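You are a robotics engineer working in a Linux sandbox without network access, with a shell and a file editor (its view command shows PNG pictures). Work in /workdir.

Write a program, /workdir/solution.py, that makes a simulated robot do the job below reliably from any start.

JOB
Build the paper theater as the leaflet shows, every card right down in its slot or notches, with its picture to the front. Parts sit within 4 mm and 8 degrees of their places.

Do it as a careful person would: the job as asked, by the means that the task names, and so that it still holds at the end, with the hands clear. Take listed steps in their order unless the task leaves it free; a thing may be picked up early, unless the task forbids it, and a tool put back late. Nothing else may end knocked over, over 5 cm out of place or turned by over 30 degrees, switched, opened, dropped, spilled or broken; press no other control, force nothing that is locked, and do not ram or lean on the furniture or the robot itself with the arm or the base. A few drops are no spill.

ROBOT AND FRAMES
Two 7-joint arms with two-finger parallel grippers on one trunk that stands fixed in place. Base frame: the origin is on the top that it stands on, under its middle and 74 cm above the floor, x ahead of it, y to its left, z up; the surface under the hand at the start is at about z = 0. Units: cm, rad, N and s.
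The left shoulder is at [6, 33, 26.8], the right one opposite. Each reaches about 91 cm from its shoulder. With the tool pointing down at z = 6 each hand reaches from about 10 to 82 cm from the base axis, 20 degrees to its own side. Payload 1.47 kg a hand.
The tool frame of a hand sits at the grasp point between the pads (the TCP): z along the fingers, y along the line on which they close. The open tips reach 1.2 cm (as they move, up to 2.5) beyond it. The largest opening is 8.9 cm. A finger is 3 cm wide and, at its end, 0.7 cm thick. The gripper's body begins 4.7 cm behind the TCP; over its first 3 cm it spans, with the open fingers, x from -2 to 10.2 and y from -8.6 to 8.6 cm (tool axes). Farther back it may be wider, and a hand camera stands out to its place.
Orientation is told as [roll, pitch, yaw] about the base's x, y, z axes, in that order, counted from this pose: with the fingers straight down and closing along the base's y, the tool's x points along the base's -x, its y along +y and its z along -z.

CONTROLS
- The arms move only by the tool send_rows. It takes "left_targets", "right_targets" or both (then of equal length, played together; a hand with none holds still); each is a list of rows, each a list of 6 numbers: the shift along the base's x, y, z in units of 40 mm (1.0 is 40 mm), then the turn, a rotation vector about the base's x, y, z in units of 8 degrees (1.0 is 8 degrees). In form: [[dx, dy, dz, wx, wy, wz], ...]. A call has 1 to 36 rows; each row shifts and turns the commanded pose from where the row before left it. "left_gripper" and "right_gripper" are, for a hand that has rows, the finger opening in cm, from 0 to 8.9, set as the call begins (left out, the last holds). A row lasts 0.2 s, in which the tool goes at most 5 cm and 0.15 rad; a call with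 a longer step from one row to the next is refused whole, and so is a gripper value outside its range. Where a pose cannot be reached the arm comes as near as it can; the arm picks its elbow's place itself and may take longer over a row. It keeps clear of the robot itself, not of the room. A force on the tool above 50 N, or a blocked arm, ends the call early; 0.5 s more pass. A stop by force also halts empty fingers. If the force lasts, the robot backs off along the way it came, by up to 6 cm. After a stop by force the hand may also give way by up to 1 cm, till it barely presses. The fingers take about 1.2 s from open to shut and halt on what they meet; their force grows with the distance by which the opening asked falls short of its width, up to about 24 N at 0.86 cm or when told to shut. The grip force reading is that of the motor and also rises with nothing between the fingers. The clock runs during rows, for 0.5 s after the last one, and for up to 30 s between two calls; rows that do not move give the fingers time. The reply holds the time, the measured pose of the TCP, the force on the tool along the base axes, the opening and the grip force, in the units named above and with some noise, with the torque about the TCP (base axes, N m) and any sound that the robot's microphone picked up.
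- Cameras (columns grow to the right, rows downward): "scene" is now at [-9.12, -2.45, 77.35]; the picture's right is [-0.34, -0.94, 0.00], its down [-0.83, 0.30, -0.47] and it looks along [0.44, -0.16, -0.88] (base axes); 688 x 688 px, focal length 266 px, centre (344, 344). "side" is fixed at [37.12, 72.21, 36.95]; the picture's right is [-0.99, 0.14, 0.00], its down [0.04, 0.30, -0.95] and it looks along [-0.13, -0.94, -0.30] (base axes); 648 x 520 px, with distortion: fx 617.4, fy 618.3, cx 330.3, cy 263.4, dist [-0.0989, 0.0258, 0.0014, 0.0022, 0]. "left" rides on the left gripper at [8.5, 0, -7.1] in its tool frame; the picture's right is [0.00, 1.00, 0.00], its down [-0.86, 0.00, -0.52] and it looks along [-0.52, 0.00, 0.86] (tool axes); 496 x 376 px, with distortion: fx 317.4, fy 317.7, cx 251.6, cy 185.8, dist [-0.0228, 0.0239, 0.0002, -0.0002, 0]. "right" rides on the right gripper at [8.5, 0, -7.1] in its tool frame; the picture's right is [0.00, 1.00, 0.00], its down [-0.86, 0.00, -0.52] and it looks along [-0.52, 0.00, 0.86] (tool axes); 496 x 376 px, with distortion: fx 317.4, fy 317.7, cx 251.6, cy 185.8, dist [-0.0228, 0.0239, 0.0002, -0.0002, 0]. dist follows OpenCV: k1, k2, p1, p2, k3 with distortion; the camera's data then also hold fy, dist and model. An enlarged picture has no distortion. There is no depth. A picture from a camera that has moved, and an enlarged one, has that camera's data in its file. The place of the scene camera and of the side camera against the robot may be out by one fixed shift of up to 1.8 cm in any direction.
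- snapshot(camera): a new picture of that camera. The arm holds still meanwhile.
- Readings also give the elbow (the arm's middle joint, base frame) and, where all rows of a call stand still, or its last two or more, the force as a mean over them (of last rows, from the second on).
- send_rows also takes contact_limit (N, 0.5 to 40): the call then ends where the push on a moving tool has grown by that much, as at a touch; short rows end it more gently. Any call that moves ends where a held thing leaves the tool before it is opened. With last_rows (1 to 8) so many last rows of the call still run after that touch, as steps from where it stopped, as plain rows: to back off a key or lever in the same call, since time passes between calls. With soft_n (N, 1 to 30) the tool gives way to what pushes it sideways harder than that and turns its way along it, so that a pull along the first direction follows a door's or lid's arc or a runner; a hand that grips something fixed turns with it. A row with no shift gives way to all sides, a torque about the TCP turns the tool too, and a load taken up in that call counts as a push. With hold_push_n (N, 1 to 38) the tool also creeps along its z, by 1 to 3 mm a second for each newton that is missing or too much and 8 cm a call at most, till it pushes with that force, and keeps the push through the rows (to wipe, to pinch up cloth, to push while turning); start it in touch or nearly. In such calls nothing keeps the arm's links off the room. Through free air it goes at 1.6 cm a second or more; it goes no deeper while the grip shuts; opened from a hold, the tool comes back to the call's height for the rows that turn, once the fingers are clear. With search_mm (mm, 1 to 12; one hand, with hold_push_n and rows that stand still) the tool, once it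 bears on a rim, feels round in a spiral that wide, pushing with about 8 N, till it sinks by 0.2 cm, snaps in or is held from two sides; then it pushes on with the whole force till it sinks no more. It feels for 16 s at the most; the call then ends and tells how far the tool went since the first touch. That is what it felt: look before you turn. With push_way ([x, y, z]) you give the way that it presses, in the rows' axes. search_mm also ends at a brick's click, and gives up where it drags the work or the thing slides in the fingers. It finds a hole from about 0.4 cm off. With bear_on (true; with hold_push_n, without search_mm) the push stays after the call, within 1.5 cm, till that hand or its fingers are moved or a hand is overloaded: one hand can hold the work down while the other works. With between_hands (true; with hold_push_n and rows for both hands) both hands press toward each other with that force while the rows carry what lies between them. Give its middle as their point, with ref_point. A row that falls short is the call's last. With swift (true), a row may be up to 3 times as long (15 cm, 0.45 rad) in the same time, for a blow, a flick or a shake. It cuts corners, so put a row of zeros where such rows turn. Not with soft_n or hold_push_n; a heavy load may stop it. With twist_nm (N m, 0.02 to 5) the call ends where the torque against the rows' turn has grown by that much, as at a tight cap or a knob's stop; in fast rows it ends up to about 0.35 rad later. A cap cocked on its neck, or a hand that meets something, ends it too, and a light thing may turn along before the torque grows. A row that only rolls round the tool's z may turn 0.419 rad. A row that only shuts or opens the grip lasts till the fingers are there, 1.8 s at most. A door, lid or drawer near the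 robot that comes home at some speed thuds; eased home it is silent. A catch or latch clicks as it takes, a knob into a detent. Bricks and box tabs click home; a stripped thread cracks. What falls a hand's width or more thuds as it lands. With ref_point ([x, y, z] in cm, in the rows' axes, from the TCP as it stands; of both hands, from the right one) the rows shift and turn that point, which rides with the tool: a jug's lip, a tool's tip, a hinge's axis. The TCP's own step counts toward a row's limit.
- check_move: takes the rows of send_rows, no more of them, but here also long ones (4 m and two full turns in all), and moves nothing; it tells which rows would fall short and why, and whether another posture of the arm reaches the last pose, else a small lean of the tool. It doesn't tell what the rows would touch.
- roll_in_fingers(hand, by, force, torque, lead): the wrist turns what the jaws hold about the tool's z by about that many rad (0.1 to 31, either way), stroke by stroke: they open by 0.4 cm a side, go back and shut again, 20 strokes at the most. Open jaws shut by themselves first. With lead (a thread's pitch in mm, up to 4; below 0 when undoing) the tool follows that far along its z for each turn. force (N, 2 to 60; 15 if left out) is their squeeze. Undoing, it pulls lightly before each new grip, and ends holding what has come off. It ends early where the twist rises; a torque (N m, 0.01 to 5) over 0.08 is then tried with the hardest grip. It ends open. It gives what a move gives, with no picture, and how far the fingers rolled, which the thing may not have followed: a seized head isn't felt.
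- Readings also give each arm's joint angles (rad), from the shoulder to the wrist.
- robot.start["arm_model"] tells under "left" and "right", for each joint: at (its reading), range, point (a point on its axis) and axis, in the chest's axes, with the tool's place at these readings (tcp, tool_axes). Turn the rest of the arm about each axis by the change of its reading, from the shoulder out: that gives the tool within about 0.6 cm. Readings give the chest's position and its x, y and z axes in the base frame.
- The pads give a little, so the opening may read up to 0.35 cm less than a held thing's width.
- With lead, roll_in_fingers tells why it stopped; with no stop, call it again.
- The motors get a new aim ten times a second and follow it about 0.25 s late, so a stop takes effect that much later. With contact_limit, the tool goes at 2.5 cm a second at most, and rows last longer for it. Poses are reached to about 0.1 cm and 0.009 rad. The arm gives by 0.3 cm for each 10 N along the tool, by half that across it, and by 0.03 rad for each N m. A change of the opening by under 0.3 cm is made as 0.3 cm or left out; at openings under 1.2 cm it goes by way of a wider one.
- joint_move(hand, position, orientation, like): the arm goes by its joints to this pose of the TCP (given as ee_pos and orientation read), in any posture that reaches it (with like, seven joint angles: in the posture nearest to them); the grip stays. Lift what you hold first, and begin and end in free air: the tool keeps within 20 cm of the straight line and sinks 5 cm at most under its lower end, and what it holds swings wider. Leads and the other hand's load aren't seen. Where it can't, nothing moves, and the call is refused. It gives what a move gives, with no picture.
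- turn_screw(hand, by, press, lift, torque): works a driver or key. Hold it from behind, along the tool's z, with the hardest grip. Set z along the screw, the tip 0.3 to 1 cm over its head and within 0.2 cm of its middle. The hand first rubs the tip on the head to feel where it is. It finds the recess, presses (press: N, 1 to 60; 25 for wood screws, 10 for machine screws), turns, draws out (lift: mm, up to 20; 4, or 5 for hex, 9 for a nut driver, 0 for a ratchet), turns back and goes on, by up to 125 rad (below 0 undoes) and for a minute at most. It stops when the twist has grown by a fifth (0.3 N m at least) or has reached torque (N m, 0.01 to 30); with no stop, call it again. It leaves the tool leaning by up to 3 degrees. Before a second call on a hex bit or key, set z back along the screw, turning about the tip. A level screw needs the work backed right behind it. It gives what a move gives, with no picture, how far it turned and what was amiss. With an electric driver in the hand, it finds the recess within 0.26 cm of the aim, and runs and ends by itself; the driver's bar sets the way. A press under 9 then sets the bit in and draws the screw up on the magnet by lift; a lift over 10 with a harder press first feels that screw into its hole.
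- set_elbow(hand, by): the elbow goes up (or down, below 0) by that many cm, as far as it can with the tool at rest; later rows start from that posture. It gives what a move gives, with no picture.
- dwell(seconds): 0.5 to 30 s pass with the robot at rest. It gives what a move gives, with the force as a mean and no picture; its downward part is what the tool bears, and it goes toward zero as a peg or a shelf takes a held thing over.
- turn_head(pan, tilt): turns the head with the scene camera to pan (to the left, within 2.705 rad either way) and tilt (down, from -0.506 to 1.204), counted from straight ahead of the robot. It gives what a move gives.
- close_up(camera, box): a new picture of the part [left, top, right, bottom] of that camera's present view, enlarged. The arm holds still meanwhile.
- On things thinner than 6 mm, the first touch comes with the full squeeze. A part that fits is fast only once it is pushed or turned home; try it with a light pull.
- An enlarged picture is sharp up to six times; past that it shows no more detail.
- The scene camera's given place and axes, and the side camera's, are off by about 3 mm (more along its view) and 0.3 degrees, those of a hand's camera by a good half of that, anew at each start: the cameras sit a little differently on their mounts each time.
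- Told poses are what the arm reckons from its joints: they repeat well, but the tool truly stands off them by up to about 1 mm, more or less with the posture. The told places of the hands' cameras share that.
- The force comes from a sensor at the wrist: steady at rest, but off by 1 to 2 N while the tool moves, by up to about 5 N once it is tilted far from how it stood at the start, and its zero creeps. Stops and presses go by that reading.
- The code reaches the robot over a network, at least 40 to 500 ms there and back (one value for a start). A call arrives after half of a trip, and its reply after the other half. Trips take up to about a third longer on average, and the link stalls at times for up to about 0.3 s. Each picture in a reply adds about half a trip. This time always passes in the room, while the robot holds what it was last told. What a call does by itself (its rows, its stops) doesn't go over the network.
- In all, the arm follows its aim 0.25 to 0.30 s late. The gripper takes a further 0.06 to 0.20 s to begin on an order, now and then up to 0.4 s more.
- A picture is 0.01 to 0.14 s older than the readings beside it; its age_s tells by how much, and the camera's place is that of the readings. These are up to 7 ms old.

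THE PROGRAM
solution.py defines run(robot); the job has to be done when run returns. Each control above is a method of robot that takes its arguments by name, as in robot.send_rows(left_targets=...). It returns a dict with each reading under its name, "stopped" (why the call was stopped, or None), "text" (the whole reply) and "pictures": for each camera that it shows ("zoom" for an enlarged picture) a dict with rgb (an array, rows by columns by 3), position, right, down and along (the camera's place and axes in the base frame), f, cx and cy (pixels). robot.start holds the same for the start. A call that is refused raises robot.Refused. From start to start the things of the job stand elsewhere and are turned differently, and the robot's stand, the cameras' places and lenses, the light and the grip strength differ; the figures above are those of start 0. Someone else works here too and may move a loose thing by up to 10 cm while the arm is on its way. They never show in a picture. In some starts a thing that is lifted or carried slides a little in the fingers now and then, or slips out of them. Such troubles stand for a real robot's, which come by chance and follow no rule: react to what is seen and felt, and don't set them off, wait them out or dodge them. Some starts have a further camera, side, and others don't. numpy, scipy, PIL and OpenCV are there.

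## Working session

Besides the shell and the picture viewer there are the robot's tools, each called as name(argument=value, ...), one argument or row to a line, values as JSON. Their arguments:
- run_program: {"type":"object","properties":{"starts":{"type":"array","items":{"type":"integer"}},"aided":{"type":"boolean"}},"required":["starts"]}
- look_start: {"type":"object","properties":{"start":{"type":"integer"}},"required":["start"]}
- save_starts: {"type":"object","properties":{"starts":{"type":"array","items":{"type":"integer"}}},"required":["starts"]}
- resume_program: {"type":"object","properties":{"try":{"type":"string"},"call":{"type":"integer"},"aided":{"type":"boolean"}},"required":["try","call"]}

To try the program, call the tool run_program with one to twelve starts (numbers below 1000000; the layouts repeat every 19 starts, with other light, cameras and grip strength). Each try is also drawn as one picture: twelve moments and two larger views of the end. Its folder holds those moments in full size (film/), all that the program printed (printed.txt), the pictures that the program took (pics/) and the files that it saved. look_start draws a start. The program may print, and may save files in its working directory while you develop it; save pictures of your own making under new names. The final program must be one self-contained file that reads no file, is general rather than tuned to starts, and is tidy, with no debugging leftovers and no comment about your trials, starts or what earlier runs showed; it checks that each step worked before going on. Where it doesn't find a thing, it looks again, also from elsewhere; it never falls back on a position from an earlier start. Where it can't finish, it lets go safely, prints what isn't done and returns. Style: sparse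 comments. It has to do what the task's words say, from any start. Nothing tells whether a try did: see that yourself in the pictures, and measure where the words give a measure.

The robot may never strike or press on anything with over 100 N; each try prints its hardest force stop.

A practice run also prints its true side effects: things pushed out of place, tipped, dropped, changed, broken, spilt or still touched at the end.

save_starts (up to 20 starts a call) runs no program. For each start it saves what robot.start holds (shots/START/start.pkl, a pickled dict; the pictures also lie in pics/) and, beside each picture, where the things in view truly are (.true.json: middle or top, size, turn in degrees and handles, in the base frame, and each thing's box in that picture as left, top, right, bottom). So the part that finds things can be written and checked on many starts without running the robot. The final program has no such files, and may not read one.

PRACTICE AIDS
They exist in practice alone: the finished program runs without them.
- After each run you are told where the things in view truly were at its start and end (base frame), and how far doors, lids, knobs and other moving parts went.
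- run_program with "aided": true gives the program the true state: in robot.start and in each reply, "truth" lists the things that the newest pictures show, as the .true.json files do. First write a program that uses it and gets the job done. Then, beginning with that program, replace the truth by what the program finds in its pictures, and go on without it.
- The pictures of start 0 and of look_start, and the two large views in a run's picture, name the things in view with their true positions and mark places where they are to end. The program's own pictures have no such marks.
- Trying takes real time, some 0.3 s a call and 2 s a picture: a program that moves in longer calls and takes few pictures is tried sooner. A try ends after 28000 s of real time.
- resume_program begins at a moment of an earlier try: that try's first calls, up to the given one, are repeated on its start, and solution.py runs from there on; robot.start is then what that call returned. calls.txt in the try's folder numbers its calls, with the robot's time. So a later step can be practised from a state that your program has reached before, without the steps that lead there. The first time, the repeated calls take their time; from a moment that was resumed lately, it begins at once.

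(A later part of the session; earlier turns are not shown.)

```bash
cd /workdir; awk '/== moon/{f=1} f' runs/038_start63/log.txt | grep -v "swing posture\|no grasp" | cut -c1-170 | head -60; cat src/c_vision2.py
```

```text
== moon hanger #419 t905 right cost 0.0 lean 0 u -0.0
  #422 look (29.81 -32.59 -89.68°) q1.00 n296 reach 0 d(0.10 -0.06 0.07°)
  #424 look (29.79 -32.58 -89.62°) q0.87 n248 reach 0 d(-0.02 -0.02 0.06°)
  HARNESS drop show 0.05
   SOUND #430 heard thud
   ! #432 show: Trouble the card has slipped out of the fingers
>> recover moon hanger #432 t933
  #442 verdict n3 r1.21 l0.36 c(40.8 -29.4 1.1) n[-0.35 -0.07 -0.93] up[ 0.91  0.2  -0.36] mid [ 39.3 -29.5   1.6] T[39.4, -29.4, 1.8] y-78 t119
  slide right c8.1 n8 o6.0 lean 0 edge -5.27 to c(44.7 -32.5 1.1) n[-0.36  0.02 -0.93] up[ 0.93 -0.03 -0.36]
    #446 line STOP z3.20 err [ 0.13 -0.04 -1.59] [0. 0. 2.] F [-0.1, -1.5, 1.5] 6.05 6
    #448 wiped err [ 0.05 -0.04 -0.45] [ 0.  2. -1.] F [0.4, -1.2, 0.2]
>> recover moon hanger #450 t981
  #460 verdict n3 r1.18 l0.24 c(41.0 -29.8 1.2) n[-0.44 -0.09 -0.89] up[ 0.87  0.18 -0.45] mid [ 39.6 -29.8   1.9] T[39.5, -29.8, 1.7] y-79 t117
  grasp right c36.6 lean 180 tip(2.5 1.2) pitch 40 z[ 0.39  0.08 -0.92] -> None
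  slide right c9.0 n7 o6.0 lean 0 edge -5.27 to c(44.9 -31.9 1.2) n[-0.45  0.01 -0.89] up[ 0.89 -0.02 -0.45]
    #464 line STOP z3.19 err [-0.06  0.02 -1.55] [-2. -2. -0.] F [0.2, -0.6, 1.2] 6.05 6
    #466 wiped err [-0.03 -0.04 -0.44] [-2.  7. -0.] F [-0.2, -0.8, 0.4]
>> recover moon hanger #468 t1034
  #478 verdict n3 r1.37 l0.59 c(41.8 -29.9 1.1) n[-0.36 -0.07 -0.93] up[ 0.92  0.17 -0.36] mid [ 40.4 -30.    1.6] T[40.3, -29.9, 1.4] y-79 t112
  slide right c9.2 n7 o6.0 lean 0 edge -5.27 to c(44.7 -33.0 1.1) n[-0.36  0.02 -0.93] up[ 0.93 -0.06 -0.36]
    #482 line STOP z3.01 err [ 0.06  0.04 -1.17] [ 0.  2. -1.] F [0.1, -1.4, 2.3] 6.05 6
    #484 wiped err [ 0.06 -0.06 -0.42] [ 2.  2. -3.] F [0.6, -0.9, 0.4]
>> recover moon hanger #486 t1082
  #496 verdict n3 r1.42 l0.55 c(43.9 -30.4 0.2) n[ 0. -0. -1.] up[1.  0.1 0. ] mid [ 42.3 -30.3   0.2] T[42.3, -30.2, 0.2] y-85 t90
  slide right c13.3 n19 o0.0 lean 0 edge -5.27 to c(44.4 -48.2 0.2) n[ 0. -0. -1.] up[1.  0.1 0. ]
    #501 line STOP z2.72 err [-0.05 -0.02 -1.47] [-0. -2. -1.] F [0.1, -1.2, 0.6] 0.0 6
    #504 wiped err [ 0.2   0.06 -0.01] [-1. -7.  4.] F [1.7, 1.6, 8.1]
>> recover moon hanger #506 t1145
  #516 verdict n3 r1.41 l0.48 c(44.8 -47.8 0.2) n[ 0.  0. -1.] up[1.   0.09 0.  ] mid [ 43.2 -47.7   0.2] T[43.2, -47.7, 0.2] y-85 t90
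  slide right c15.8 n31 o6.0 lean 0 edge -5.27 to c(17.7 -51.9 0.2) n[-0.  0. -1.] up[0.82 0.57 0.  ]
    #521 line STOP z2.43 err [ 0.06 -0.02 -1.18] [-2. -2. -3.] F [0.5, -1.1, 1.2] 5.97 6
    #525 wiped err [ 0.24 -0.13 -0.12] [ -5. -17.  -1.] F [3.1, -1.4, 7.9]
>> recover moon hanger #527 t1221
  #537 verdict n3 r1.25 l0.37 c(24.9 -51.1 0.2) n[-0.  0. -1.] up[ 0.81 -0.59 -0.  ] mid [ 23.8 -50.    0.2] T[23.8, -50.0, 0.2] y-126 t90
  slide right c15.2 n10 o0.0 lean 0 edge -5.27 to c(16.1 -52.2 0.2) n[-0.  0. -1.] up[ 0.81 -0.58 -0.  ]
    #542 line STOP z2.74 err [-0.02 -0.02 -1.49] [ 0.  4. -1.] F [0.4, -1.2, 0.6] 0.0 6
    #544 wiped err [ 0.28 -0.15 -0.02] [-9. -2. -2.] F [3.7, -1.1, 10.9]
>> recover moon hanger #546 t1277
  #556 verdict n3 r1.34 l0.60 c(16.7 -52.4 0.2) n[-0.  0. -1.] up[ 0.78 -0.63 -0.  ] mid [ 15.7 -51.2   0.2] T[15.7, -51.2, 0.2] y-129 t90
  slide right c18.5 n4 o0.0 lean 0 edge -5.27 to c(13.9 -52.3 0.2) n[-0.  0. -1.] up[ 0.8 -0.6 -0. ]
    #563 line STOP z2.75 err [ 0.07 -0.02 -1.5 ] [-0. -2. -4.] F [0.4, -1.3, 1.1] 0.0 6
    #565 wiped err [ 0.26 -0.22 -0.03] [-10.  -6.  -0.] F [4.7, -1.0, 11.2]
>> recover moon hanger #567 t1334
  #579 verdict n3 r1.26 l0.53 c(14.0 -52.3 0.2) n[-0.  0. -1.] up[ 0.8  -0.61 -0.  ] mid [ 12.9 -51.2   0.2] T[13.0, -51.2, 0.2] y-127 t90
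  slide right c19.2 n7 o6.0 lean 0 edge -5.27 to c(12.4 -52.2 0.2) n[-0. -0. -1.] up[ 0.87  0.49 -0.  ]
    #584 line STOP z2.40 err [ 0.08  0.03 -1.15] [ 0.  0. -1.] F [0.5, -0.8, 1.1] 5.99 6
   STOP #586 send_rows stopped in row 3 (right hand): the held thing left the tool; the commanded pose is now the measured one
    #586 wiped err [-2.19 -0.99  0.07] [    2.    -4. -1099.] F [0.3, -0.8, 2.9]
>> recover moon hanger #588 t1395
  #598 verdict n3 r1.25 l0.51 c(14.0 -52.4 0.2) n[-0.  0. -1.] up[ 0.8  -0.61 -0.  ] mid [ 12.9 -51.3   0.2] T[12.9, -51.2, 0.2] y-127 t90
  slide right c21.5 n7 o6.0 lean 0 edge -5.27 to c(11.8 -51.5 0.2) n[-0. -0. -1.] up[ 0.94  0.33 -0.  ]
    #603 line STOP z2.39 err [-0.01 -0.06 -1.14] [-0.  3.  3.] F [0.4, -0.8, 1.4] 6.05 6
   STOP #605 send_rows stopped in row 5 (right hand): the held thing left the tool; the commanded pose is now the measured one
    #605 wiped err [-2.13 -1.17  0.12] [  -1.   -7. -879.] F [-0.2, -0.9, 5.3]
>> recover moon hanger #607 t1454
  #617 verdict n3 r1.30 l0.53 c(13.3 -52.2 0.2) n[-0.  0. -1.] up[ 0.82 -0.57 -0.  ] mid [ 12.1 -51.1   0.2] T[12.2, -51.1, 0.2] y-125 t90
  slide right c17.3 n5 o0.0 lean 0 edge -5.27 to c(9.3 -52.2 0.2) n[-0.  0. -1.] up[ 0.82 -0.57 -0.  ]
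    #622 line STOP z2.73 err [ 0.01  0.   -1.48] [-2.  0. -3.] F [0.2, -0.9, 0.5] 0.0 6
    #624 wiped err [ 0.11 -0.2   0.01] [-7. -6. -4.] F [5.4, -1.0, 12.0]
>> recover moon hanger #626 t1511


# ---------------------------------------------------------------- finding a fallen card

SLOT_KIND, HIDING_KIND = 4, 5
CELL = 0.35
IN_PLANE = np.array([1, 0.1, 1, 0.1, 1, 0.1])
GRID = np.array([144, 144, 60])


def sight_lines(view):
    """Unit vectors along every second pixel's line of sight."""
    rows, columns = np.mgrid[:view.rgb.shape[0]:2, :view.rgb.shape[1]:2]
    flat = (np.stack([columns, rows], -1) - view.centre) / view.focal
    flat = cv2.undistortPoints(flat.reshape(-1, 1, 2), np.eye(3), np.array(view.lens, float)).reshape(flat.shape)
    lines = np.insert(flat, 2, 1, axis=-1) @ view.pose[:3, :3].T
    return (lines / norm(lines)[..., None]).astype(np.float32)


def over_slots(board, local, half_width):
    return np.any([(np.abs(local[..., 0] - u) < half + half_width - MOUTH) & (np.abs(local[..., 1] - v) < half_width)
                   for u, v, half in board.slots], 0)


def known_hits(eye, lines, boards, cards, spheres):
    """For the table (kind 0), each board (1 to 3) and all else that is known: how far lines of sight go to it."""
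    yield 0, -eye[2] / np.minimum(lines[..., 2], -1e-3)
    for kind, board in enumerate(boards, 1):
        local, origin = lines @ board.pose[:3, :3] + 1e-9, apply(inverse(board.pose), eye)
        box = np.array([(-board.half_size[0], -board.half_size[1], 0), (*board.half_size, board.top)])
        ends = (box - origin)[:, None, None] / local
        near, far = ends.min(0).max(-1), ends.max(0).min(-1)
        reach = np.where(near < far, near, np.inf)
        yield kind, reach
        yield SLOT_KIND, np.where(over_slots(board, origin + near[..., None] * local, MOUTH), reach - 0.01, np.inf)
    for card in cards:
        local, origin = lines @ card.berth.pose[:3, :3] + 1e-9, apply(inverse(card.berth.pose), eye)
        widened = cv2.dilate(np.pad(card.mask, 5), np.ones((5, 5)))
        for side in np.linspace(-1, 1, 5) * (0.25 + 0.02 * card.height):
            reach = (side - origin[1]) / local[..., 1]
            pixels = ((origin + reach[..., None] * local)[..., ::2] * 10 + (105, 5)).astype(np.float32)
            yield HIDING_KIND, np.where(cv2.remap(widened, pixels, None, cv2.INTER_NEAREST) & (reach > 0), reach, np.inf)
    for *centre, radius in spheres[norm(spheres[:, :3] - eye) > spheres[:, 3] + 3]:
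        along = lines @ (centre - eye)
        inside = radius ** 2 + along ** 2 - norm(centre - eye) ** 2
        yield HIDING_KIND, np.where((inside > 0) & (along > 0), along - np.sqrt(np.abs(inside)), np.inf)


def rim_marks(view, card, others):
    """For those points of a standing card's pale top rim that are in sight, whether it shows there."""
    pose, eye = card.berth.pose, view.pose[:3, 3]
    rim = Edges(*map(upright, outline_samples(card.loops[:1], 0.2, 0.05)))
    points = rim.points[(facing(rim, view.eye(pose)) > 0.4) & (rim.points[:, 2] > max(0.6 * card.height, 3.3))]
    if not len(points):
        return []
    sight = apply(pose, points) - eye
    reach = np.min([reach for _, reach in known_hits(eye, (sight / norm(sight)[:, None])[None], [], others, MAST_SPHERES)], 0)
    lean = round(0.5 * card.height) if card.berth.is_slot else 4
    colours, clear = view.sample(apply(pose, points[:, None] + np.arange(-9 - lean, 10 + lean)[:, None] * (0, 0.05, 0)))
    pale = np.log(colours @ PALE + 15)[clear.all(1) & (reach[0] > norm(sight))]
    marks = pale[:, 9:-9] - np.minimum(pale[:, :-18], pale[:, 18:]) > 0.15
    return list(max(marks.T, key=np.sum))


class Sighting:
    """A view compared with the known scene, at half its resolution."""

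    def __init__(self, view, boards, cards, spheres, middle):
        self.view, eye, lines = view, view.pose[:3, 3], sight_lines(view)
        self.depth = np.where(view.clear[::2, ::2], np.inf, 0).astype(np.float32)
        self.kinds = np.full(self.depth.shape, HIDING_KIND, np.uint8)
        for kind, reach in known_hits(eye, lines, boards, cards, spheres):
            self.kinds[reach < self.depth] = kind
            self.depth = np.minimum(self.depth, reach, dtype=np.float32)
        colours = np.log(cv2.GaussianBlur(view.rgb, (0, 0), 0.8) + 8)
        self.strange = self.strangeness(colours[::2, ::2], norm((eye + lines * self.depth[..., None] - middle)[..., :2]) < 26)
        slope = np.hypot(*(norm(cv2.Sobel(colours, -1, *way)) for way in ((1, 0), (0, 1)))) / 8
        slope = cv2.dilate(slope, np.ones((5, 5)))[::2, ::2]
        self.plain = (cv2.morphologyEx(self.kinds, cv2.MORPH_GRADIENT, np.ones((3, 3))) == 0) & (self.kinds < SLOT_KIND)
        self.edgy = np.tanh((slope - 1.5 * np.median(slope) - 0.02) / 0.06) * ~grown(~self.plain, 3)

    def strangeness(self, colours, near):
        """From -1 where the table's, a board's or a slot's own colour shows to 1 where it does not; 0 if unknown."""
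        shade = colours.mean(-1)
        tint = colours - shade[..., None]
        strange, judged = np.ones(shade.shape, np.float32), np.zeros(shade.shape, bool)
        for kind in range(SLOT_KIND):
            region = self.kinds == kind
            sample = near & ~grown(~region, 3)
            if sample.sum() < 80:
                continue
            light = shade - np.median(shade[sample])
            terms = np.stack([np.ones_like(light), np.clip(light, -1.2, 0.3)], -1)
            off = norm(tint - np.median(tint[sample], axis=0))
            for _ in range(3):
                alike = sample & (off < 2.5 * np.median(off[sample]))
                usual = np.linalg.solve(terms[alike].T @ terms[alike] + np.diag([0, 3.0]), terms[alike].T @ tint[alike])
                off = norm(tint - terms @ usual)
            odd = np.clip(off / (1.6 * np.median(off[sample]) + 0.015 + 0.05 * short_of(light, -0.3)) - 1.8, -1, 1)
            odd = np.maximum(odd, np.clip((np.abs(light) - 0.6) / 0.3, -1, 0.3 if kind else -1))
            around = grown(region, 5)
            if kind:
                slots = around & (self.kinds == SLOT_KIND)
                odd[slots] = np.clip((cv2.erode(light, np.ones((3, 3))) + 0.45) / 0.2, -1, 1)[slots]
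                region |= slots
            strange[around] = np.minimum(strange, odd)[around]
            judged |= region
        rims = grown(self.kinds == 0, 3) & grown((self.kinds > 0) & (self.kinds < SLOT_KIND), 3)
        return np.where(rims, np.minimum(strange, 0), strange) * judged

    def shows_things_at(self, points):
        things = grown(~grown(self.strange < 0.3, 3), 7)
        return self.at(points, things)[1] > 0

    def at(self, points, *maps):
        """Which of a grid of points are in front of the known scene, and the maps' values there."""
        pixels = (self.view.project(points) / 2).astype(np.float32)
        depth, *values = (cv2.remap(np.float32(one), pixels, None, cv2.INTER_NEAREST) for one in (self.depth, *maps))
        return norm(points - self.view.pose[:3, 3]) < depth + 0.4, *values


class Hunt:
    """The search for a card round a place: its sightings vote in a grid for what is inside, outside and on it."""

    def __init__(self, card, middle, boards, overview):
        self.card, self.middle, self.boards, self.sightings = card, middle, boards, []
        self.centre = card.centre
        self.corner = np.r_[np.subtract(middle[:2], GRID[:2] * CELL / 2), -2 * CELL]
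        self.cells = (np.indices(GRID, np.float32).reshape(3, -1, GRID[2]).transpose(1, 2, 0) + 0.5) * CELL + self.corner
        self.votes = np.zeros((3, *self.cells.shape[:2]), np.float32)
        self.free = ~overview.shows_things_at(self.cells)
        self.solid = self.cells[..., 2] < -CELL / 2
        for board in boards:
            local = apply(inverse(board.pose), self.cells)
            self.solid |= ((np.abs(local[..., :2]) < np.subtract(board.half_size, 0.3)).all(-1)
                           & (local[..., 2] < board.top - 0.3) & ~over_slots(board, local, 0.55))
        rim, outward = outline_samples(card.loops, 0.2)
        ring = upright(rim + 0.6 * outward)
        ring = ring[norm(ring[:, None] - upright(rim)).min(1) > 0.5]
        self.probes = np.vstack([spread_over(points, 60) for points in (card.inside, ring, upright(rim))]) - self.centre

    def add(self, sighting):
        self.sightings.append(sighting)
        strange = sighting.strange
        if self.card.is_like_wood:
            strange = np.where((sighting.kinds > 0) & (sighting.kinds < SLOT_KIND), np.maximum(strange, 0.15 * strange), strange)
        in_sight, strange, edgy = sighting.at(self.cells, strange, sighting.edgy)
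        self.votes += (in_sight & self.free) * np.array([strange, -np.maximum(strange, 0) - 0.7 * np.maximum(edgy, 0), edgy])

    def guesses(self, random, count):
        """Poses of the card's middle: anyhow where the votes are, flat on any top, and along the slots."""
        poses = np.tile(np.eye(4), (3, count, 1, 1))
        anyhow, flat, slotted = poses
        inside = (self.votes[0] * ~self.solid).reshape(GRID)
        weights = np.maximum(inside - np.maximum(uniform_filter(inside, 21), 0), 0.01).ravel().astype(float) ** 3
        a, b, c = self.cells.reshape(-1, 3)[random.choice(len(weights), (3, count), p=weights / weights.sum())]
        normal = np.cross(b - a, c - a) + random.normal(size=(count, 3))
        across = np.cross(normal, random.normal(size=(count, 3)))
        for column, axis in enumerate((across, normal, np.cross(across, normal))):
            anyhow[:, :3, column] = axis / norm(axis)[:, None]
        anyhow[:, :3, 3] = a - (anyhow[:, :3, :3] @ self.probes[random.integers(60, size=count), :, None])[..., 0]
        angles = np.stack([random.choice([-1, 1], count) * np.pi / 2, random.uniform(-np.pi, np.pi, count)], 1)
        flat[:, :3, :3] = Rotation.from_euler("xz", angles).as_matrix()
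        flat[:, :3, 3] = anyhow[:, :3, 3]
        flat[count // 2:, :2, 3] = self.corner[:2] + CELL * GRID[:2] * random.uniform(0.15, 0.85, (count - count // 2, 2))
        flat[:, 2, 3] = top_under(self.boards, flat[:, :3, 3]) + HALF_THICK
        slots = np.array([board.pose @ shift(u, v, board.top - 1.4) for board in self.boards for u, v, _ in board.slots])
        angles = np.stack([random.uniform(-np.pi, np.pi, count) * random.integers(2, size=count),
                           random.integers(2, size=count) * np.pi], 1)
        slotted[:, :3, :3] = Rotation.from_euler("yz", angles).as_matrix()
        slotted[:, 0, 3] = random.uniform(-9, 9, count)
        slotted[:, 2, 3] = -(slotted[:, 2, :3] @ self.probes[120:].T).min(1)
        slotted[:] = slots[random.integers(len(slots), size=count)] @ slotted
        return poses

    def scores(self, votes, poses):
        poses = (shift(*-self.corner) @ poses).astype(np.float32) / CELL
        cells = poses[:, :3, :3] @ np.float32(self.probes.T) + poses[:, :3, 3:]
        x, y, z = (np.clip(cells[:, axis].astype(np.int32), 0, GRID[axis] - 1) for axis in range(3))
        return votes[np.repeat([0, 1, 2], 60), x, y, z].sum(1) / 60

    def candidates(self):
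        """The best guesses of each sort climb the votes by random steps; yields those that end unlike each other."""
        random = np.random.default_rng(len(self.sightings))
        sharp = self.votes / len(self.sightings)
        sharp[0] -= 2 * self.solid + 0.008 * norm(self.cells[..., :2] - self.middle[:2])
        sharp = np.pad(sharp.reshape(3, *GRID)[:, 1:-1, 1:-1, :-1], ((0, 0), (1, 1), (1, 1), (0, 1)), constant_values=-0.3)
        soft = gaussian_filter(sharp, (0, 0.9, 0.9, 0.9))
        arms = np.sqrt(np.sum(self.probes ** 2, 1).mean() - np.mean(self.probes ** 2, 0)) + 0.5
        for poses, freedom in zip(self.guesses(random, 50000), (np.ones(6), IN_PLANE, IN_PLANE)):
            scores = np.concatenate([self.scores(soft, part) for part in np.array_split(poses, 12)])
            for votes, kept, rounds, step in ((soft, 2000, 20, 0.7), (soft, 400, 40, 0.4), (sharp, 80, 100, 0.2)):
                poses = poses[self.unlike(poses, scores, kept, 0.6 + step)]
                scores = self.scores(votes, poses)
                for _ in range(rounds):
                    moves = random.normal(size=(len(poses), 6)) * random.integers(2, size=(len(poses), 6)) * step * freedom
                    steps = np.tile(np.eye(4), (len(poses), 1, 1))
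                    steps[:, :3, :3], steps[:, :3, 3] = Rotation.from_rotvec(moves[:, 3:] / arms).as_matrix(), moves[:, :3]
                    tried = poses @ steps
                    new = self.scores(votes, tried)
                    poses[new > scores], scores = tried[new > scores], np.maximum(new, scores)
            for best in {*self.unlike(poses, scores, 6, 0.8), *self.unlike(poses, scores, 10, 3)}:
                yield poses[best] @ shift(*-self.centre), scores[best]

    def unlike(self, poses, scores, count, apart):
        """The best poses, without those that are close to a better one."""
        order = np.argsort(-scores)[:4 * count + 200]
        marks = (poses[order, :3] @ np.insert(self.probes[120::15], 3, 1, axis=1).T).reshape(len(order), -1)
        pairs = KDTree(marks).query_pairs(2 * apart, output_type="ndarray")
        return np.delete(order, pairs.max(1))[:count]

    def fitted(self, pose, prior):
        """Fits the card's edges in all the sightings at once."""
        middle = CARD_PLANE @ shift(self.centre[0], self.centre[2])
        plane, total = pose @ middle, np.zeros(6)
        for reach in (0.7, 0.5, 0.35, 0.25, 0.18):
            rows, offs, shown, telling = [np.zeros((0, 6))], [[]], [np.zeros(0, bool)], [[]]
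            for sighting in self.sightings:
                eye = sighting.view.eye(plane)
                edges = card_edges(self.card, sighting.view.eye(plane @ inverse(middle) @ CARD_PLANE))
                edges = edges._replace(points=edges.points - (self.centre[0], self.centre[2], 0))
                edges = chosen(edges, sighting.at(apply(plane, edges.points[None]))[0][0])
                if abs(eye[2]) > 0.2 * norm(eye) and len(edges.points):
                    seen, off, shows = nearest_edges(sighting.view, plane, edges, None, reach)
                    lever = levers(seen, eye)
                    rows.append(lever / norm(lever[:, :3])[:, None])
                    offs.append(off / norm(lever[:, :3]))
                    shown.append(shows)
                    near_face = seen.points[:, 2] * eye[2] > 0
                    telling.append(near_face * sighting.at(apply(plane, seen.points[None]), sighting.plain)[1][0] if len(off) else [])
            rows, offs, shown = np.vstack(rows), np.concatenate(offs), np.concatenate(shown)
            move = robust_solve(rows[shown], offs[shown], 0.3 * reach, prior, total)
            total += move
            plane = plane @ nudge(move)
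        telling = np.concatenate(telling)
        good = telling @ (shown & (np.abs(offs - rows @ move) < 0.09))
        return Fit(plane @ inverse(middle), good / (telling.sum() + 25), good)

    def fits(self):
        """The candidates, fitted freely and, where they lie low, flat on what is under them, with their ranks."""
        for guess, score in self.candidates():
            pose, quality, _ = self.fitted(guess, (0.5, 0.5, 0.5, 0.1, 0.1, 0.1))
            yield quality + score / 3, pose
            centre, normal = apply(pose, self.centre), pose[:3, 1] * np.sign(pose[2, 1])
            level = top_under(self.boards, centre) + HALF_THICK
            if normal[2] > 0.85 and abs(centre[2] - level) < 1.2:
                righting = np.cross(normal, (0, 0, 1)) / np.sinc(math.acos(min(normal[2], 1)) / np.pi)
                flat = shift(*centre[:2], level) @ turn(*righting) @ shift(*-centre) @ pose
                pose, quality, _ = self.fitted(flat, (0.5, 0.5, 1e-4, 1e-5, 1e-5, 0.1))
                if top_under(self.boards, apply(pose, self.card.inside)).max() < level:
                    yield quality + score / 3 + 0.08, pose

    def unsteadiness(self, pose, props):
        """From 0 to 1, by how far the card's middle lies outside of the places where something bears it."""
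        points = apply(pose, self.card.points)
        borne = np.minimum(points[:, 2] - top_under(self.boards, points), props.query(points)[0] - 0.2) < 0.55
        if not borne.any():
            return 1
        hull = cv2.convexHull(np.float32(points[borne, :2]))
        return np.clip(-cv2.pointPolygonTest(hull, apply(pose, self.centre)[:2].tolist(), True) - 0.8, 0, 1)

    def verdict(self, standing, doubted):
        """The likeliest pose, its rank and its lead; an unsteady pose, or one that came to nothing, ranks lower."""
        props = KDTree(np.vstack([(0, 0, 0)] + [apply(card.berth.pose, card.points) for card in standing]))
        ranked = [(rank - 0.2 * self.unsteadiness(pose, props) - 0.08 * sum(self.card.mismatch(pose, other) < 0.3 for other in doubted), pose)
                  for rank, pose in self.fits()]
        rank, pose = max(ranked, key=lambda item: item[0])
        rival = max([other_rank for other_rank, other in ranked if self.card.mismatch(pose, other) > 1.5], default=0)
        return pose, rank, rank - rival


def top_under(boards, points):
    """The height of the board or table under points."""
    return np.max([board.top * (np.abs(apply(inverse(board.pose), points)[..., :2]) < board.half_size).all(-1)
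                   for board in boards], 0)
```

```bash
cd /workdir; cat src/a_kit.py; cat dev/x_drop.py; ls dev
```

```text
"""Builds the paper theater card by card, in the leaflet's order.

Lengths are in cm, angles in rad, poses are 4 x 4 matrices in the robot's base frame.
A card's or board's own frame has x to the right (seen from the front), y to the back
and z up, with the origin under its middle.
"""
import contextlib
import copy
import functools
import itertools
import math
from collections import namedtuple

import cv2
import numpy as np
from scipy.ndimage import gaussian_filter, gaussian_filter1d, maximum_filter1d, uniform_filter
from scipy.sparse import csr_matrix
from scipy.sparse.csgraph import dijkstra
from scipy.spatial import KDTree
from scipy.spatial.transform import Rotation

HANDS = ("left", "right")
deg = math.radians


class Trouble(Exception):
    """A step did not work out."""


class GivenUp(Exception):
    """The job cannot be finished."""


class OutOfReach(Trouble):
    """An arm cannot get to a pose."""


class Moved(Trouble):
    """A board is not where it was last seen."""

    def __init__(self, board):
        super().__init__(f"the {board.name} is not where it was")
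        self.board = board


# ---------------------------------------------------------------- geometry

def shift(x=0.0, y=0.0, z=0.0):
    pose = np.eye(4)
    pose[:3, 3] = x, y, z
    return pose


def turn(x=0.0, y=0.0, z=0.0):
    pose = np.eye(4)
    pose[:3, :3] = cv2.Rodrigues(np.array([x, y, z], float))[0]
    return pose


def nudge(move):
    return shift(*move[:3]) @ turn(*move[3:])


def planar(x, y, yaw):
    return shift(x, y) @ turn(z=yaw)


def yaw_of(pose):
    return math.atan2(pose[1, 0], pose[0, 0])


def levelled(pose):
    return planar(*pose[:2, 3], yaw_of(pose))


def wrap(angle):
    return (angle + np.pi) % (2 * np.pi) - np.pi


def are_close(pose, other, distance, angle):
    off = inverse(pose) @ other
    return norm(off[:3, 3]) < distance and norm(rotvec(off)) < angle


def apply(pose, points):
    return np.asarray(points, float) @ pose[:3, :3].T + pose[:3, 3]


def inverse(pose):
    return np.linalg.inv(pose)


def rotvec(matrix):
    return Rotation.from_matrix(matrix[..., :3, :3]).as_rotvec()


def norm(vectors):
    return np.linalg.norm(vectors, axis=-1)


def upright(outline, y=0.0):
    outline = np.asarray(outline, float)
    return np.insert(outline, 1, y, axis=-1)


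def corners(box):
    return np.array([[x, y, z] for x in box[0:2] for y in box[2:4] for z in box[4:6]])


def spread_over(points, count):
    return points[np.linspace(0, len(points) - 1, count).astype(int)]


def grown(mask, size):
    return cv2.dilate(mask.astype(np.uint8), np.ones((size, size))) > 0


# ---------------------------------------------------------------- the kit

HALF_THICK = 0.15
TAB = 1.5


def mirrored(half):
    return half + [(-u, z) for u, z in half[::-1] if u]


def tab(half_width):
    return [(half_width - 0.2, 0), (half_width, 0.2), (half_width, TAB)]


def notch(u, edge, depth, funnel):
    """A funnelled notch, counter-clockwise; depth is below 0 in a top edge."""
    way = np.sign(depth)
    side = [(0.18 + funnel, edge), (0.18, edge + way * funnel), (0.18, edge + depth)]
    return [(u - way * du, z) for du, z in side] + [(u + way * du, z) for du, z in side[::-1]]


def arc(u, z, a, b, start, end, count):
    return [(u + a * math.cos(t), z + b * math.sin(t))
            for t in np.radians(np.linspace(start, end, count))]


def tall_outline(half_tab):
    return mirrored(tab(half_tab) + [(9.5, TAB), (9.5, 14)] + notch(8, 14, -1.2, 0.3))


def hill_outline():
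    crest = [(u, 6.7 + 0.8 * math.sin(math.pi * (u + 1.4) / 7.6)) for u in np.linspace(8.8, -8.8, 17)]
    foot = tab(7) + [(8.8, TAB)]
    return foot + crest + [(-u, z) for u, z in foot[::-1]]


def fence_outline():
    half = tab(6) + [(8, TAB), (8, 2.1)]
    for u in np.arange(7.5, 0, -1.25):
        half += [(u + 0.31, 2.1), (u + 0.31, 3.3), (u, 3.7), (u - 0.31, 3.3), (u - 0.31, 2.1)]
    return mirrored(half + [(0.31, 2.1), (0.31, 3.3), (0, 3.7)])


def hanger_outline(bar, ornaments):
    below = []
    for u, shape in ornaments:
        below += [(u - 0.25, bar)] + [(u + du, z) for du, z in shape] + [(u + 0.25, bar)]
    return (notch(-8, bar, 0.5, 0.3) + below + notch(8, bar, 0.5, 0.3)
            + [(9.5, bar), (9.5, bar + 1.8), (-9.5, bar + 1.8), (-9.5, bar)])


ARCH_WINDOW = arc(0, 9.2, 7.4, 3.05, 180, 0, 15) + [(7.4, 2.35), (-7.4, 2.35)]
STAR = [(-0.25, 1.7), (-0.35, 1.5), (-1.14, 1.37), (-0.63, 0.77), (-0.7, 0), (0, 0.3),
        (0.7, 0), (0.63, 0.77), (1.14, 1.37), (0.35, 1.5), (0.25, 1.7)]
MOON = arc(0, 1.4, 1.4, 1.4, 100, 440, 18)
CLOUD = (arc(0, 1.2, 1.1, 1.1, 103, 160, 4) + arc(-1.1, 0.8, 0.8, 0.8, 90, 270, 7)
         + arc(1.2, 0.7, 0.7, 0.7, -90, 90, 7) + arc(0, 1.2, 1.1, 1.1, 12, 77, 4))
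PINE = mirrored(tab(1.2) + [(1.4, TAB), (1.4, 1.9), (0.5, 1.9), (0.5, 2.5), (2.7, 2.5), (1.4, 4.3),
                            (2.2, 4.3), (1.03, 6.1), (1.6, 6.1), (0, 9.3)])
COTTAGE = mirrored(tab(2) + [(2.5, TAB), (2.5, 4.5), (3.1, 4.5), (1.9, 6.9)])
COTTAGE[7:7] = [(1.5, 6.9), (1.5, 7.7), (0.85, 7.7), (0.85, 6.9)]
HEDGEHOG = (tab(1.7) + [(2.7, TAB), (3.25, 1.8), (2.95, 2.27), (3.38, 2.72), (2.95, 3.1), (3.25, 3.55),
                        (2.7, 3.77), (2.8, 4.3), (2.2, 4.4), (2.2, 4.95), (1.3, 5.2), (0.3, 5.4),
                        (-0.7, 5.1), (-1.7, 4.3), (-3.6, 3.25), (-3.6, 2.95), (-2.4, 2.1), (-2.4, TAB)]
            + [(-u, z) for u, z in tab(1.7)[::-1]])
TOADSTOOL = mirrored(tab(0.9) + [(1.1, TAB), (0.65, 4.1)] + arc(0, 4.1, 2.1, 2.2, 0, 82, 7))
RAIL = mirrored(notch(6, 0, 1.0, 0.4) + [(7.5, 0), (7.5, 3.4)] + notch(2.4, 3.4, -0.9, 0.28))

Grip = namedtuple("Grip", "u z lean cost")


class Board:
    """The theater's base or a card holder: a slotted block; a slot is (u, v, half length)."""

    def __init__(self, name, half_depth, top, slots):
        self.name = name
        self.half_size = (10.5, half_depth)
        self.top = top
        self.slots = slots
        self.pose = None
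        self.just_found = self.vouched_for = False


class Berth:
    """Where a card stands on a board, and how deep it goes in there."""

    def __init__(self, board, local, depth):
        self.board, self.local, self.depth = board, local, depth
        self.is_slot = local[2, 3] < board.top

    @property
    def pose(self):
        return self.board.pose @ self.local


class Card:
    """A part of the kit: its shape, its berths in the holders and in the theater, and where it is now."""

    def __init__(self, name, hue, outline, rests, seats, grips, releases=(np.eye(4),), window=None):
        self.name, self.hue, self.rests, self.seats = name, hue, rests, seats
        self.grips, self.releases = grips, releases
        self.berth, self.home, self.facing_known = rests[0], False, True
        self.is_like_wood = 15 < hue < 50
        self.loops = [np.array(loop, float) for loop in (outline, window) if loop]
        u, z = self.loops[0].T
        self.height, self.half_width = z.max(), np.abs(u).max()
        self.crown, self.half_foot = u[z > self.height - 0.005].mean(), np.abs(u[z < 0.05]).max()
        self.mask = mask = np.zeros((150, 200), np.uint8)
        cv2.fillPoly(mask, [np.round(loop * 10 + (100, 0)).astype(np.int32) for loop in self.loops], 1)
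        self.inside, self.fine = (upright(np.argwhere(mask[::step, ::step].T) * step / 10 - (10, 0)) for step in (6, 2))
        self.centre = self.fine.mean(0)
        self.points = np.vstack([self.inside, upright(outline_samples(self.loops, 0.6)[0]), upright(self.loops[0])])
        self.tree = KDTree(self.fine)
        self.strips = []
        for row in range(0, 150, 5):
            ends = np.flatnonzero(np.diff(np.r_[0, mask[row:row + 5].any(0), 0])) / 10 - 10.05
            self.strips += [(a, b, row / 10, min(row / 10 + 0.5, self.height)) for a, b in ends.reshape(-1, 2)]

    def mismatch(self, pose, other):
        """How far the card at one pose sticks out of itself at another."""
        return self.tree.query(apply(inverse(other) @ pose, self.points))[0].max()


def outline_samples(loops, step, margin=0.0):
    """Evenly spread points on counter-clockwise loops, and the outward normals there."""
    points, normals = [], []
    for loop in loops:
        loop = np.asarray(loop, float)
        for a, b in zip(loop, np.roll(loop, -1, 0)):
            length = norm(b - a)
            if length > 2 * margin + 0.05:
                along = (b - a) / length
                count = max(1, round((length - 2 * margin) / step))
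                for s in margin + (np.arange(count) + 0.5) * (length - 2 * margin) / count:
                    points.append(a + s * along)
                    normals.append((along[1], -along[0]))
    return np.array(points), np.array(normals)


def top_grips(z, places=(0,), lowest=0.0, cost=0.0):
    """Finger tips at height z of the card, upright or leaning in the card's plane."""
    return [Grip(u - 0.8 * math.sin(lean), max(z, lowest + 1.55 * abs(math.sin(lean))), lean,
                 cost + 0.25 * abs(u - places[0]) + 2.7 * abs(lean))
            for u in places for lean in np.radians([0, 15, -15, 28, -28, 40, -40])]


def end_grips(height_left, height_right):
    """Leaning grips at a card's ends, which keep the knuckles beside a taller neighbour."""
    return [Grip(side * u, z, side * deg(lean), cost)
            for u, lean, cost in ((8.3, 36, 0), (7.8, 45, 0.5), (8.5, 30, 0.35))
            for side, z in ((-1, height_left), (1, height_right))]


def part_way(depth, tilt):
    """Where the night sky leaves the knuckles no room, a card is let go part way in, tilted forward."""
    return shift(z=TAB) @ turn(x=deg(tilt)) @ shift(z=-depth)


def make_kit():
    """The base, the two holders, and the cards in the leaflet's order."""
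    base = Board("theater base", 7.6, 2.2, [(0, 6, 8.17), (0, 3.6, 7.17), (-4.6, 1.2, 1.37), (3.4, 1.2, 2.17),
                                            (-1.2, -1.2, 1.87), (5.6, -1.2, 1.07), (0, -3.6, 6.17), (0, -6, 7.67)])
    rows = [(0, v, 9.97) for v in (-7.2, -3.6, 0, 3.6, 7.2)]
    one, two = (Board(f"holder of the {tallest}", 8.8, 1.8, rows) for tallest in ("night sky", "stage arch"))

    def packed(holder, u, v):
        return [Berth(holder, shift(u, v, 0.5) @ turn(z=yaw), 1.3) for yaw in (0, np.pi)]

    def slot(u, v):
        return [Berth(base, shift(u, v, 0.7), TAB)]

    def across(u):
        return [Berth(base, shift(u, 0, 12.5) @ turn(z=deg(yaw)), 2.2) for yaw in (90, -90)]

    def hung(v, z):
        return [Berth(base, shift(0, v, z), 1.4)]

    rail_grips = top_grips(1.7, (0, 4.4, -4.4), 1.6)
    return base, (one, two), [
        Card("night sky", 228, tall_outline(8), packed(one, 0, 7.2), slot(0, 6),
             top_grips(8.8) + top_grips(11.3, cost=4)),
        Card("hill", 165, hill_outline(), packed(two, 0, 3.6) + packed(one, 0, 7.2), slot(0, 3.6),
             end_grips(4.1, 3.7) + top_grips(6.7, (2.4,), cost=1), (np.eye(4), part_way(0.45, 7))),
        Card("pine tree", 125, PINE, packed(one, 5.2, 0), slot(-4.6, 1.2), top_grips(7.5), [part_way(0.8, 2)]),
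        Card("cottage", 25, COTTAGE, packed(two, 4, -3.6), slot(3.4, 1.2), top_grips(5.4), [part_way(0.55, 5)]),
        Card("hedgehog", 22, HEDGEHOG, packed(one, -4.2, 0), slot(-1.2, -1.2), top_grips(3.2, (0.5,))),
        Card("toadstool", 10, TOADSTOOL, packed(two, -5, -3.6), slot(5.6, -1.2), top_grips(4.1)),
        Card("fence", 95, fence_outline(), packed(one, 0, -7.2), slot(0, -3.6), top_grips(1.85, (0, 3.75, -3.75), 1.8)),
        Card("stage arch", 345, tall_outline(7.5), packed(two, 0, 7.2), slot(0, -6),
             top_grips(10.3) + top_grips(11.6, cost=4), window=ARCH_WINDOW),
        Card("left rail", 32, RAIL, packed(two, 0, -7.2), across(-8), rail_grips),
        Card("right rail", 32, RAIL, packed(one, 0, -3.6), across(8), rail_grips),
        Card("moon hanger", 48, hanger_outline(5.2, ((-2.6, STAR), (3, MOON))), packed(one, 0, 3.6),
             hung(2.4, 9.3), top_grips(3.4)),
        Card("cloud hanger", 262, hanger_outline(3.9, ((-4.8, CLOUD), (4.8, CLOUD))), packed(two, 0, 0),
             hung(-2.4, 10.6), top_grips(2.1, lowest=1.8)),
    ]

RNG = np.random.default_rng()
def let_slip(b, toward=None):
    h = b.hand; row = np.zeros(6)
    if toward is not None:
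        way = toward[:3, 3] - b.rig.tool(h)[:3, 3]; row[:3] = way / max(norm(way), 8) * RNG.uniform(1, 3.5) / 4
    b.rig.rows(h, [row] * 3, **{h + '_gripper': 0.62}); b.rig.aim[h] = b.rig.tool(h)
    b.rig.rows(h, [np.zeros(6)] * 3); b.rig.fingers(h, 0)
    b.check_grip()
def maybe_drop(b, stage, posture=None):
    if b.card is None or DROPS.get(b.card.name, (None,))[0] != stage: return
    _, f = DROPS.pop(b.card.name); h = b.hand; print('  HARNESS drop', stage, '%.2f' % f)
    if stage == 'lift':
        lowest = b.planner.gaps(h, b.rig.joints(h)[None], b.load(h))[2][0]
        b.rig.rise(h, (CRUISE - lowest) * (0.45 + 0.55 * f)); return let_slip(b)
    q = b.rig.joints(h); arm = b.planner.arms[h]
    _travel(b, h, q + f * (posture - q)); let_slip(b, arm.tool_poses((q + min(f + 0.2, 1) * (posture - q))[None])[0])
_travel, _clear = Builder.travel, Builder.clear_upward
def travel(self, hand, posture):
    if self.load(hand) is not None:
        maybe_drop(self, 'show' if any(np.allclose(s.posture, posture) for s in self.planner.show_stations(hand, self.load(hand))) else 'base', posture)
    return _travel(self, hand, posture)
def clear_upward(self, hand):
    if self.load(hand) is not None: maybe_drop(self, 'lift')
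    return _clear(self, hand)
Builder.travel, Builder.clear_upward = travel, clear_upward
NAMES = [c.name for c in make_kit()[2]]
def random_drops(names, p=(0.4, 0.3, 0.3)): return {n: (RNG.choice(['lift', 'show', 'base'], p=p), RNG.uniform(0, 1)) for n in names}
DROPS = {}
an.py
brief.sh
cards.pkl
cards_rect.py
cards_rect2.py
ds.py
ed.py
feedstat.py
keep.py
kin0.py
kin1.py
layouts.py
lib0.py
mk.py
mont.py
p1.py
p2.py
p3.py
r_find.sh
ref.pkl
rl.py
slots.py
t_band.py
t_bias.py
t_cmd.py
t_edge.py
t_face.py
t_fg.py
t_find.py
t_fing.py
t_fing0.py
t_fing2.py
t_glob.py
t_hb.py
t_head.py
t_held.py
t_insp.py
t_insp2.py
t_jm.py
t_plan.py
t_reach.py
t_reach2.py
t_ref.py
t_res.py
t_rim.py
t_route.py
t_salv.py
t_search.py
t_see.py
t_show.py
t_show2.py
t_verd.py
tr.sh
track.py
v_look.py
v_show.py
wrap.py
x_data.py
x_drop.py
x_fric.py
x_fric2.py
x_insp.py
x_jm.py
x_jm2.py
x_lift.py
x_pics.py
x_probe.py
x_soft.py
x_step.py
```

```bash
cd /workdir; cat dev/ed.py; cat dev/t_salv.py | head -60; cat dev/layouts.py
```

```text
def sub(path, old, new, n=1):
    path='/workdir/src/'+path if not path.startswith('/') else path
    s=open(path).read(); assert s.count(old)==n,(path,old,s.count(old)); open(path,'w').write(s.replace(old,new))
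def between(path, a, b, new):
    path='/workdir/src/'+path if not path.startswith('/') else path
    s=open(path).read(); i=s.index(a); j=s.index(b,i+1) if b else len(s); open(path,'w').write(s[:i]+new+s[j:])
import sys; KEYS=sys.argv[1:]; sys.argv=['','x']; sys.path.insert(0,'/workdir/dev')
from t_find import *
REF={**pickle.load(open('/workdir/dev/ref.pkl','rb'))}; ims=[]
for key in KEYS or keys:
    d=D[key]; base,H,C,card=world(S,d); P=S.Planner(d['start'],base,C); _,boards,sg=sightings(d,(-1,0,1)); pose=REF[key]; t=time.time()
    T=S.Terrain(boards,[c for c in C if c.berth],[overview(d)]+sg,S.apply(pose,card.fine)); sv=S.Salvage(P,card,pose,T,[]); t1=time.time()
    g=sv.grasp(); t2=time.time(); txt='-'
    if g.plan:
        h=S.inverse(g.plan.hold); pit=np.degrees(np.arcsin((S.inverse(pose)@g.tool)[1,2]))
        txt='%s c%.1f lean %.0f tip(%.1f %.1f) pitch %.0f -> %s'%(g.plan.hand,g.cost,np.degrees(np.arctan2(-h[0,2],-h[2,2])),*S.apply(h,(0,0,S.TIP))[::2],pit,g.plan.landing.berth and g.plan.landing.berth.board.name[:7])
    s=sv.slide() if not(g.plan and g.plan.landing.berth) else None
    print(key,card.name[:7],'edge %.2f'%T.edge,txt,'| slide',s and '%s c%.1f n%d o%.1f lean %.0f'%(s.hand,s.cost,len(s.tools),s.opening,np.degrees(np.arccos(-s.tools[0][2,2]))),'t %.1f %.1f %.1f'%(t1-t,t2-t1,time.time()-t2),flush=True)
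    if not(g.plan and g.plan.landing.berth):
        im=np.clip(60+T.heights*12,0,255).astype(np.uint8)[...,None].repeat(3,2); m=sv.way_to_edge() if abs(pose[2,1])>0.75 else None
        pl=lambda p,c: cv2.polylines(im,[np.array(S.map_cells(S.apply(p,S.upright(card.loops[0])))[::-1]).T.astype(np.int32).copy()],True,c,1)
        for M in (m[::-4] if m is not None else []): pl(M@pose,(0,200,255))
        pl(pose,(0,0,255))
        if s: pl(s.motion@pose,(0,255,0))
        im=im[30:370,70:540][::-1,::-1].copy(); cv2.putText(im,key,(2,14),0,0.5,(0,0,255)); ims.append(im)
pickle.dump(ims,open('/tmp/ims%d.pkl'%(len(KEYS)%2),'wb'))
import sys,json,glob,pickle,numpy as np
def things(s):
    th={}
    for f in glob.glob(f'/workdir/shots/{s}/pics/*.true.json'):
        for t in json.load(open(f))['things']: th[(t['name'],tuple(t['centre']))]=t
    return list(th.values())
def poses(T):
    g=lambda n:[t for t in T if t['name']==n][0]
    b=g('theater base'); out={'base':(b['centre'][0],b['centre'][1],np.radians(b['yaw']))}
    c=g('cloud hanger'); out['arch']=(c['centre'][0],c['centre'][1],np.radians(c['yaw']))
    c=g('moon hanger'); a=np.radians(c['yaw']); out['sky']=(c['centre'][0]+3.6*np.sin(a),c['centre'][1]-3.6*np.cos(a),a)
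    return out
def src(upto='z'):
    import types
    m=types.ModuleType('sol'); code=''.join(open(f).read() for f in sorted(glob.glob('/workdir/src/*.py')) if f.split('/')[-1][0]<=upto)
    open('/tmp/sol_dev.py','w').write(code)
    exec(compile(code,'/tmp/sol_dev.py','exec'),m.__dict__); return m
def start(s): return pickle.load(open(f'/workdir/shots/{s}/start.pkl','rb'))
```

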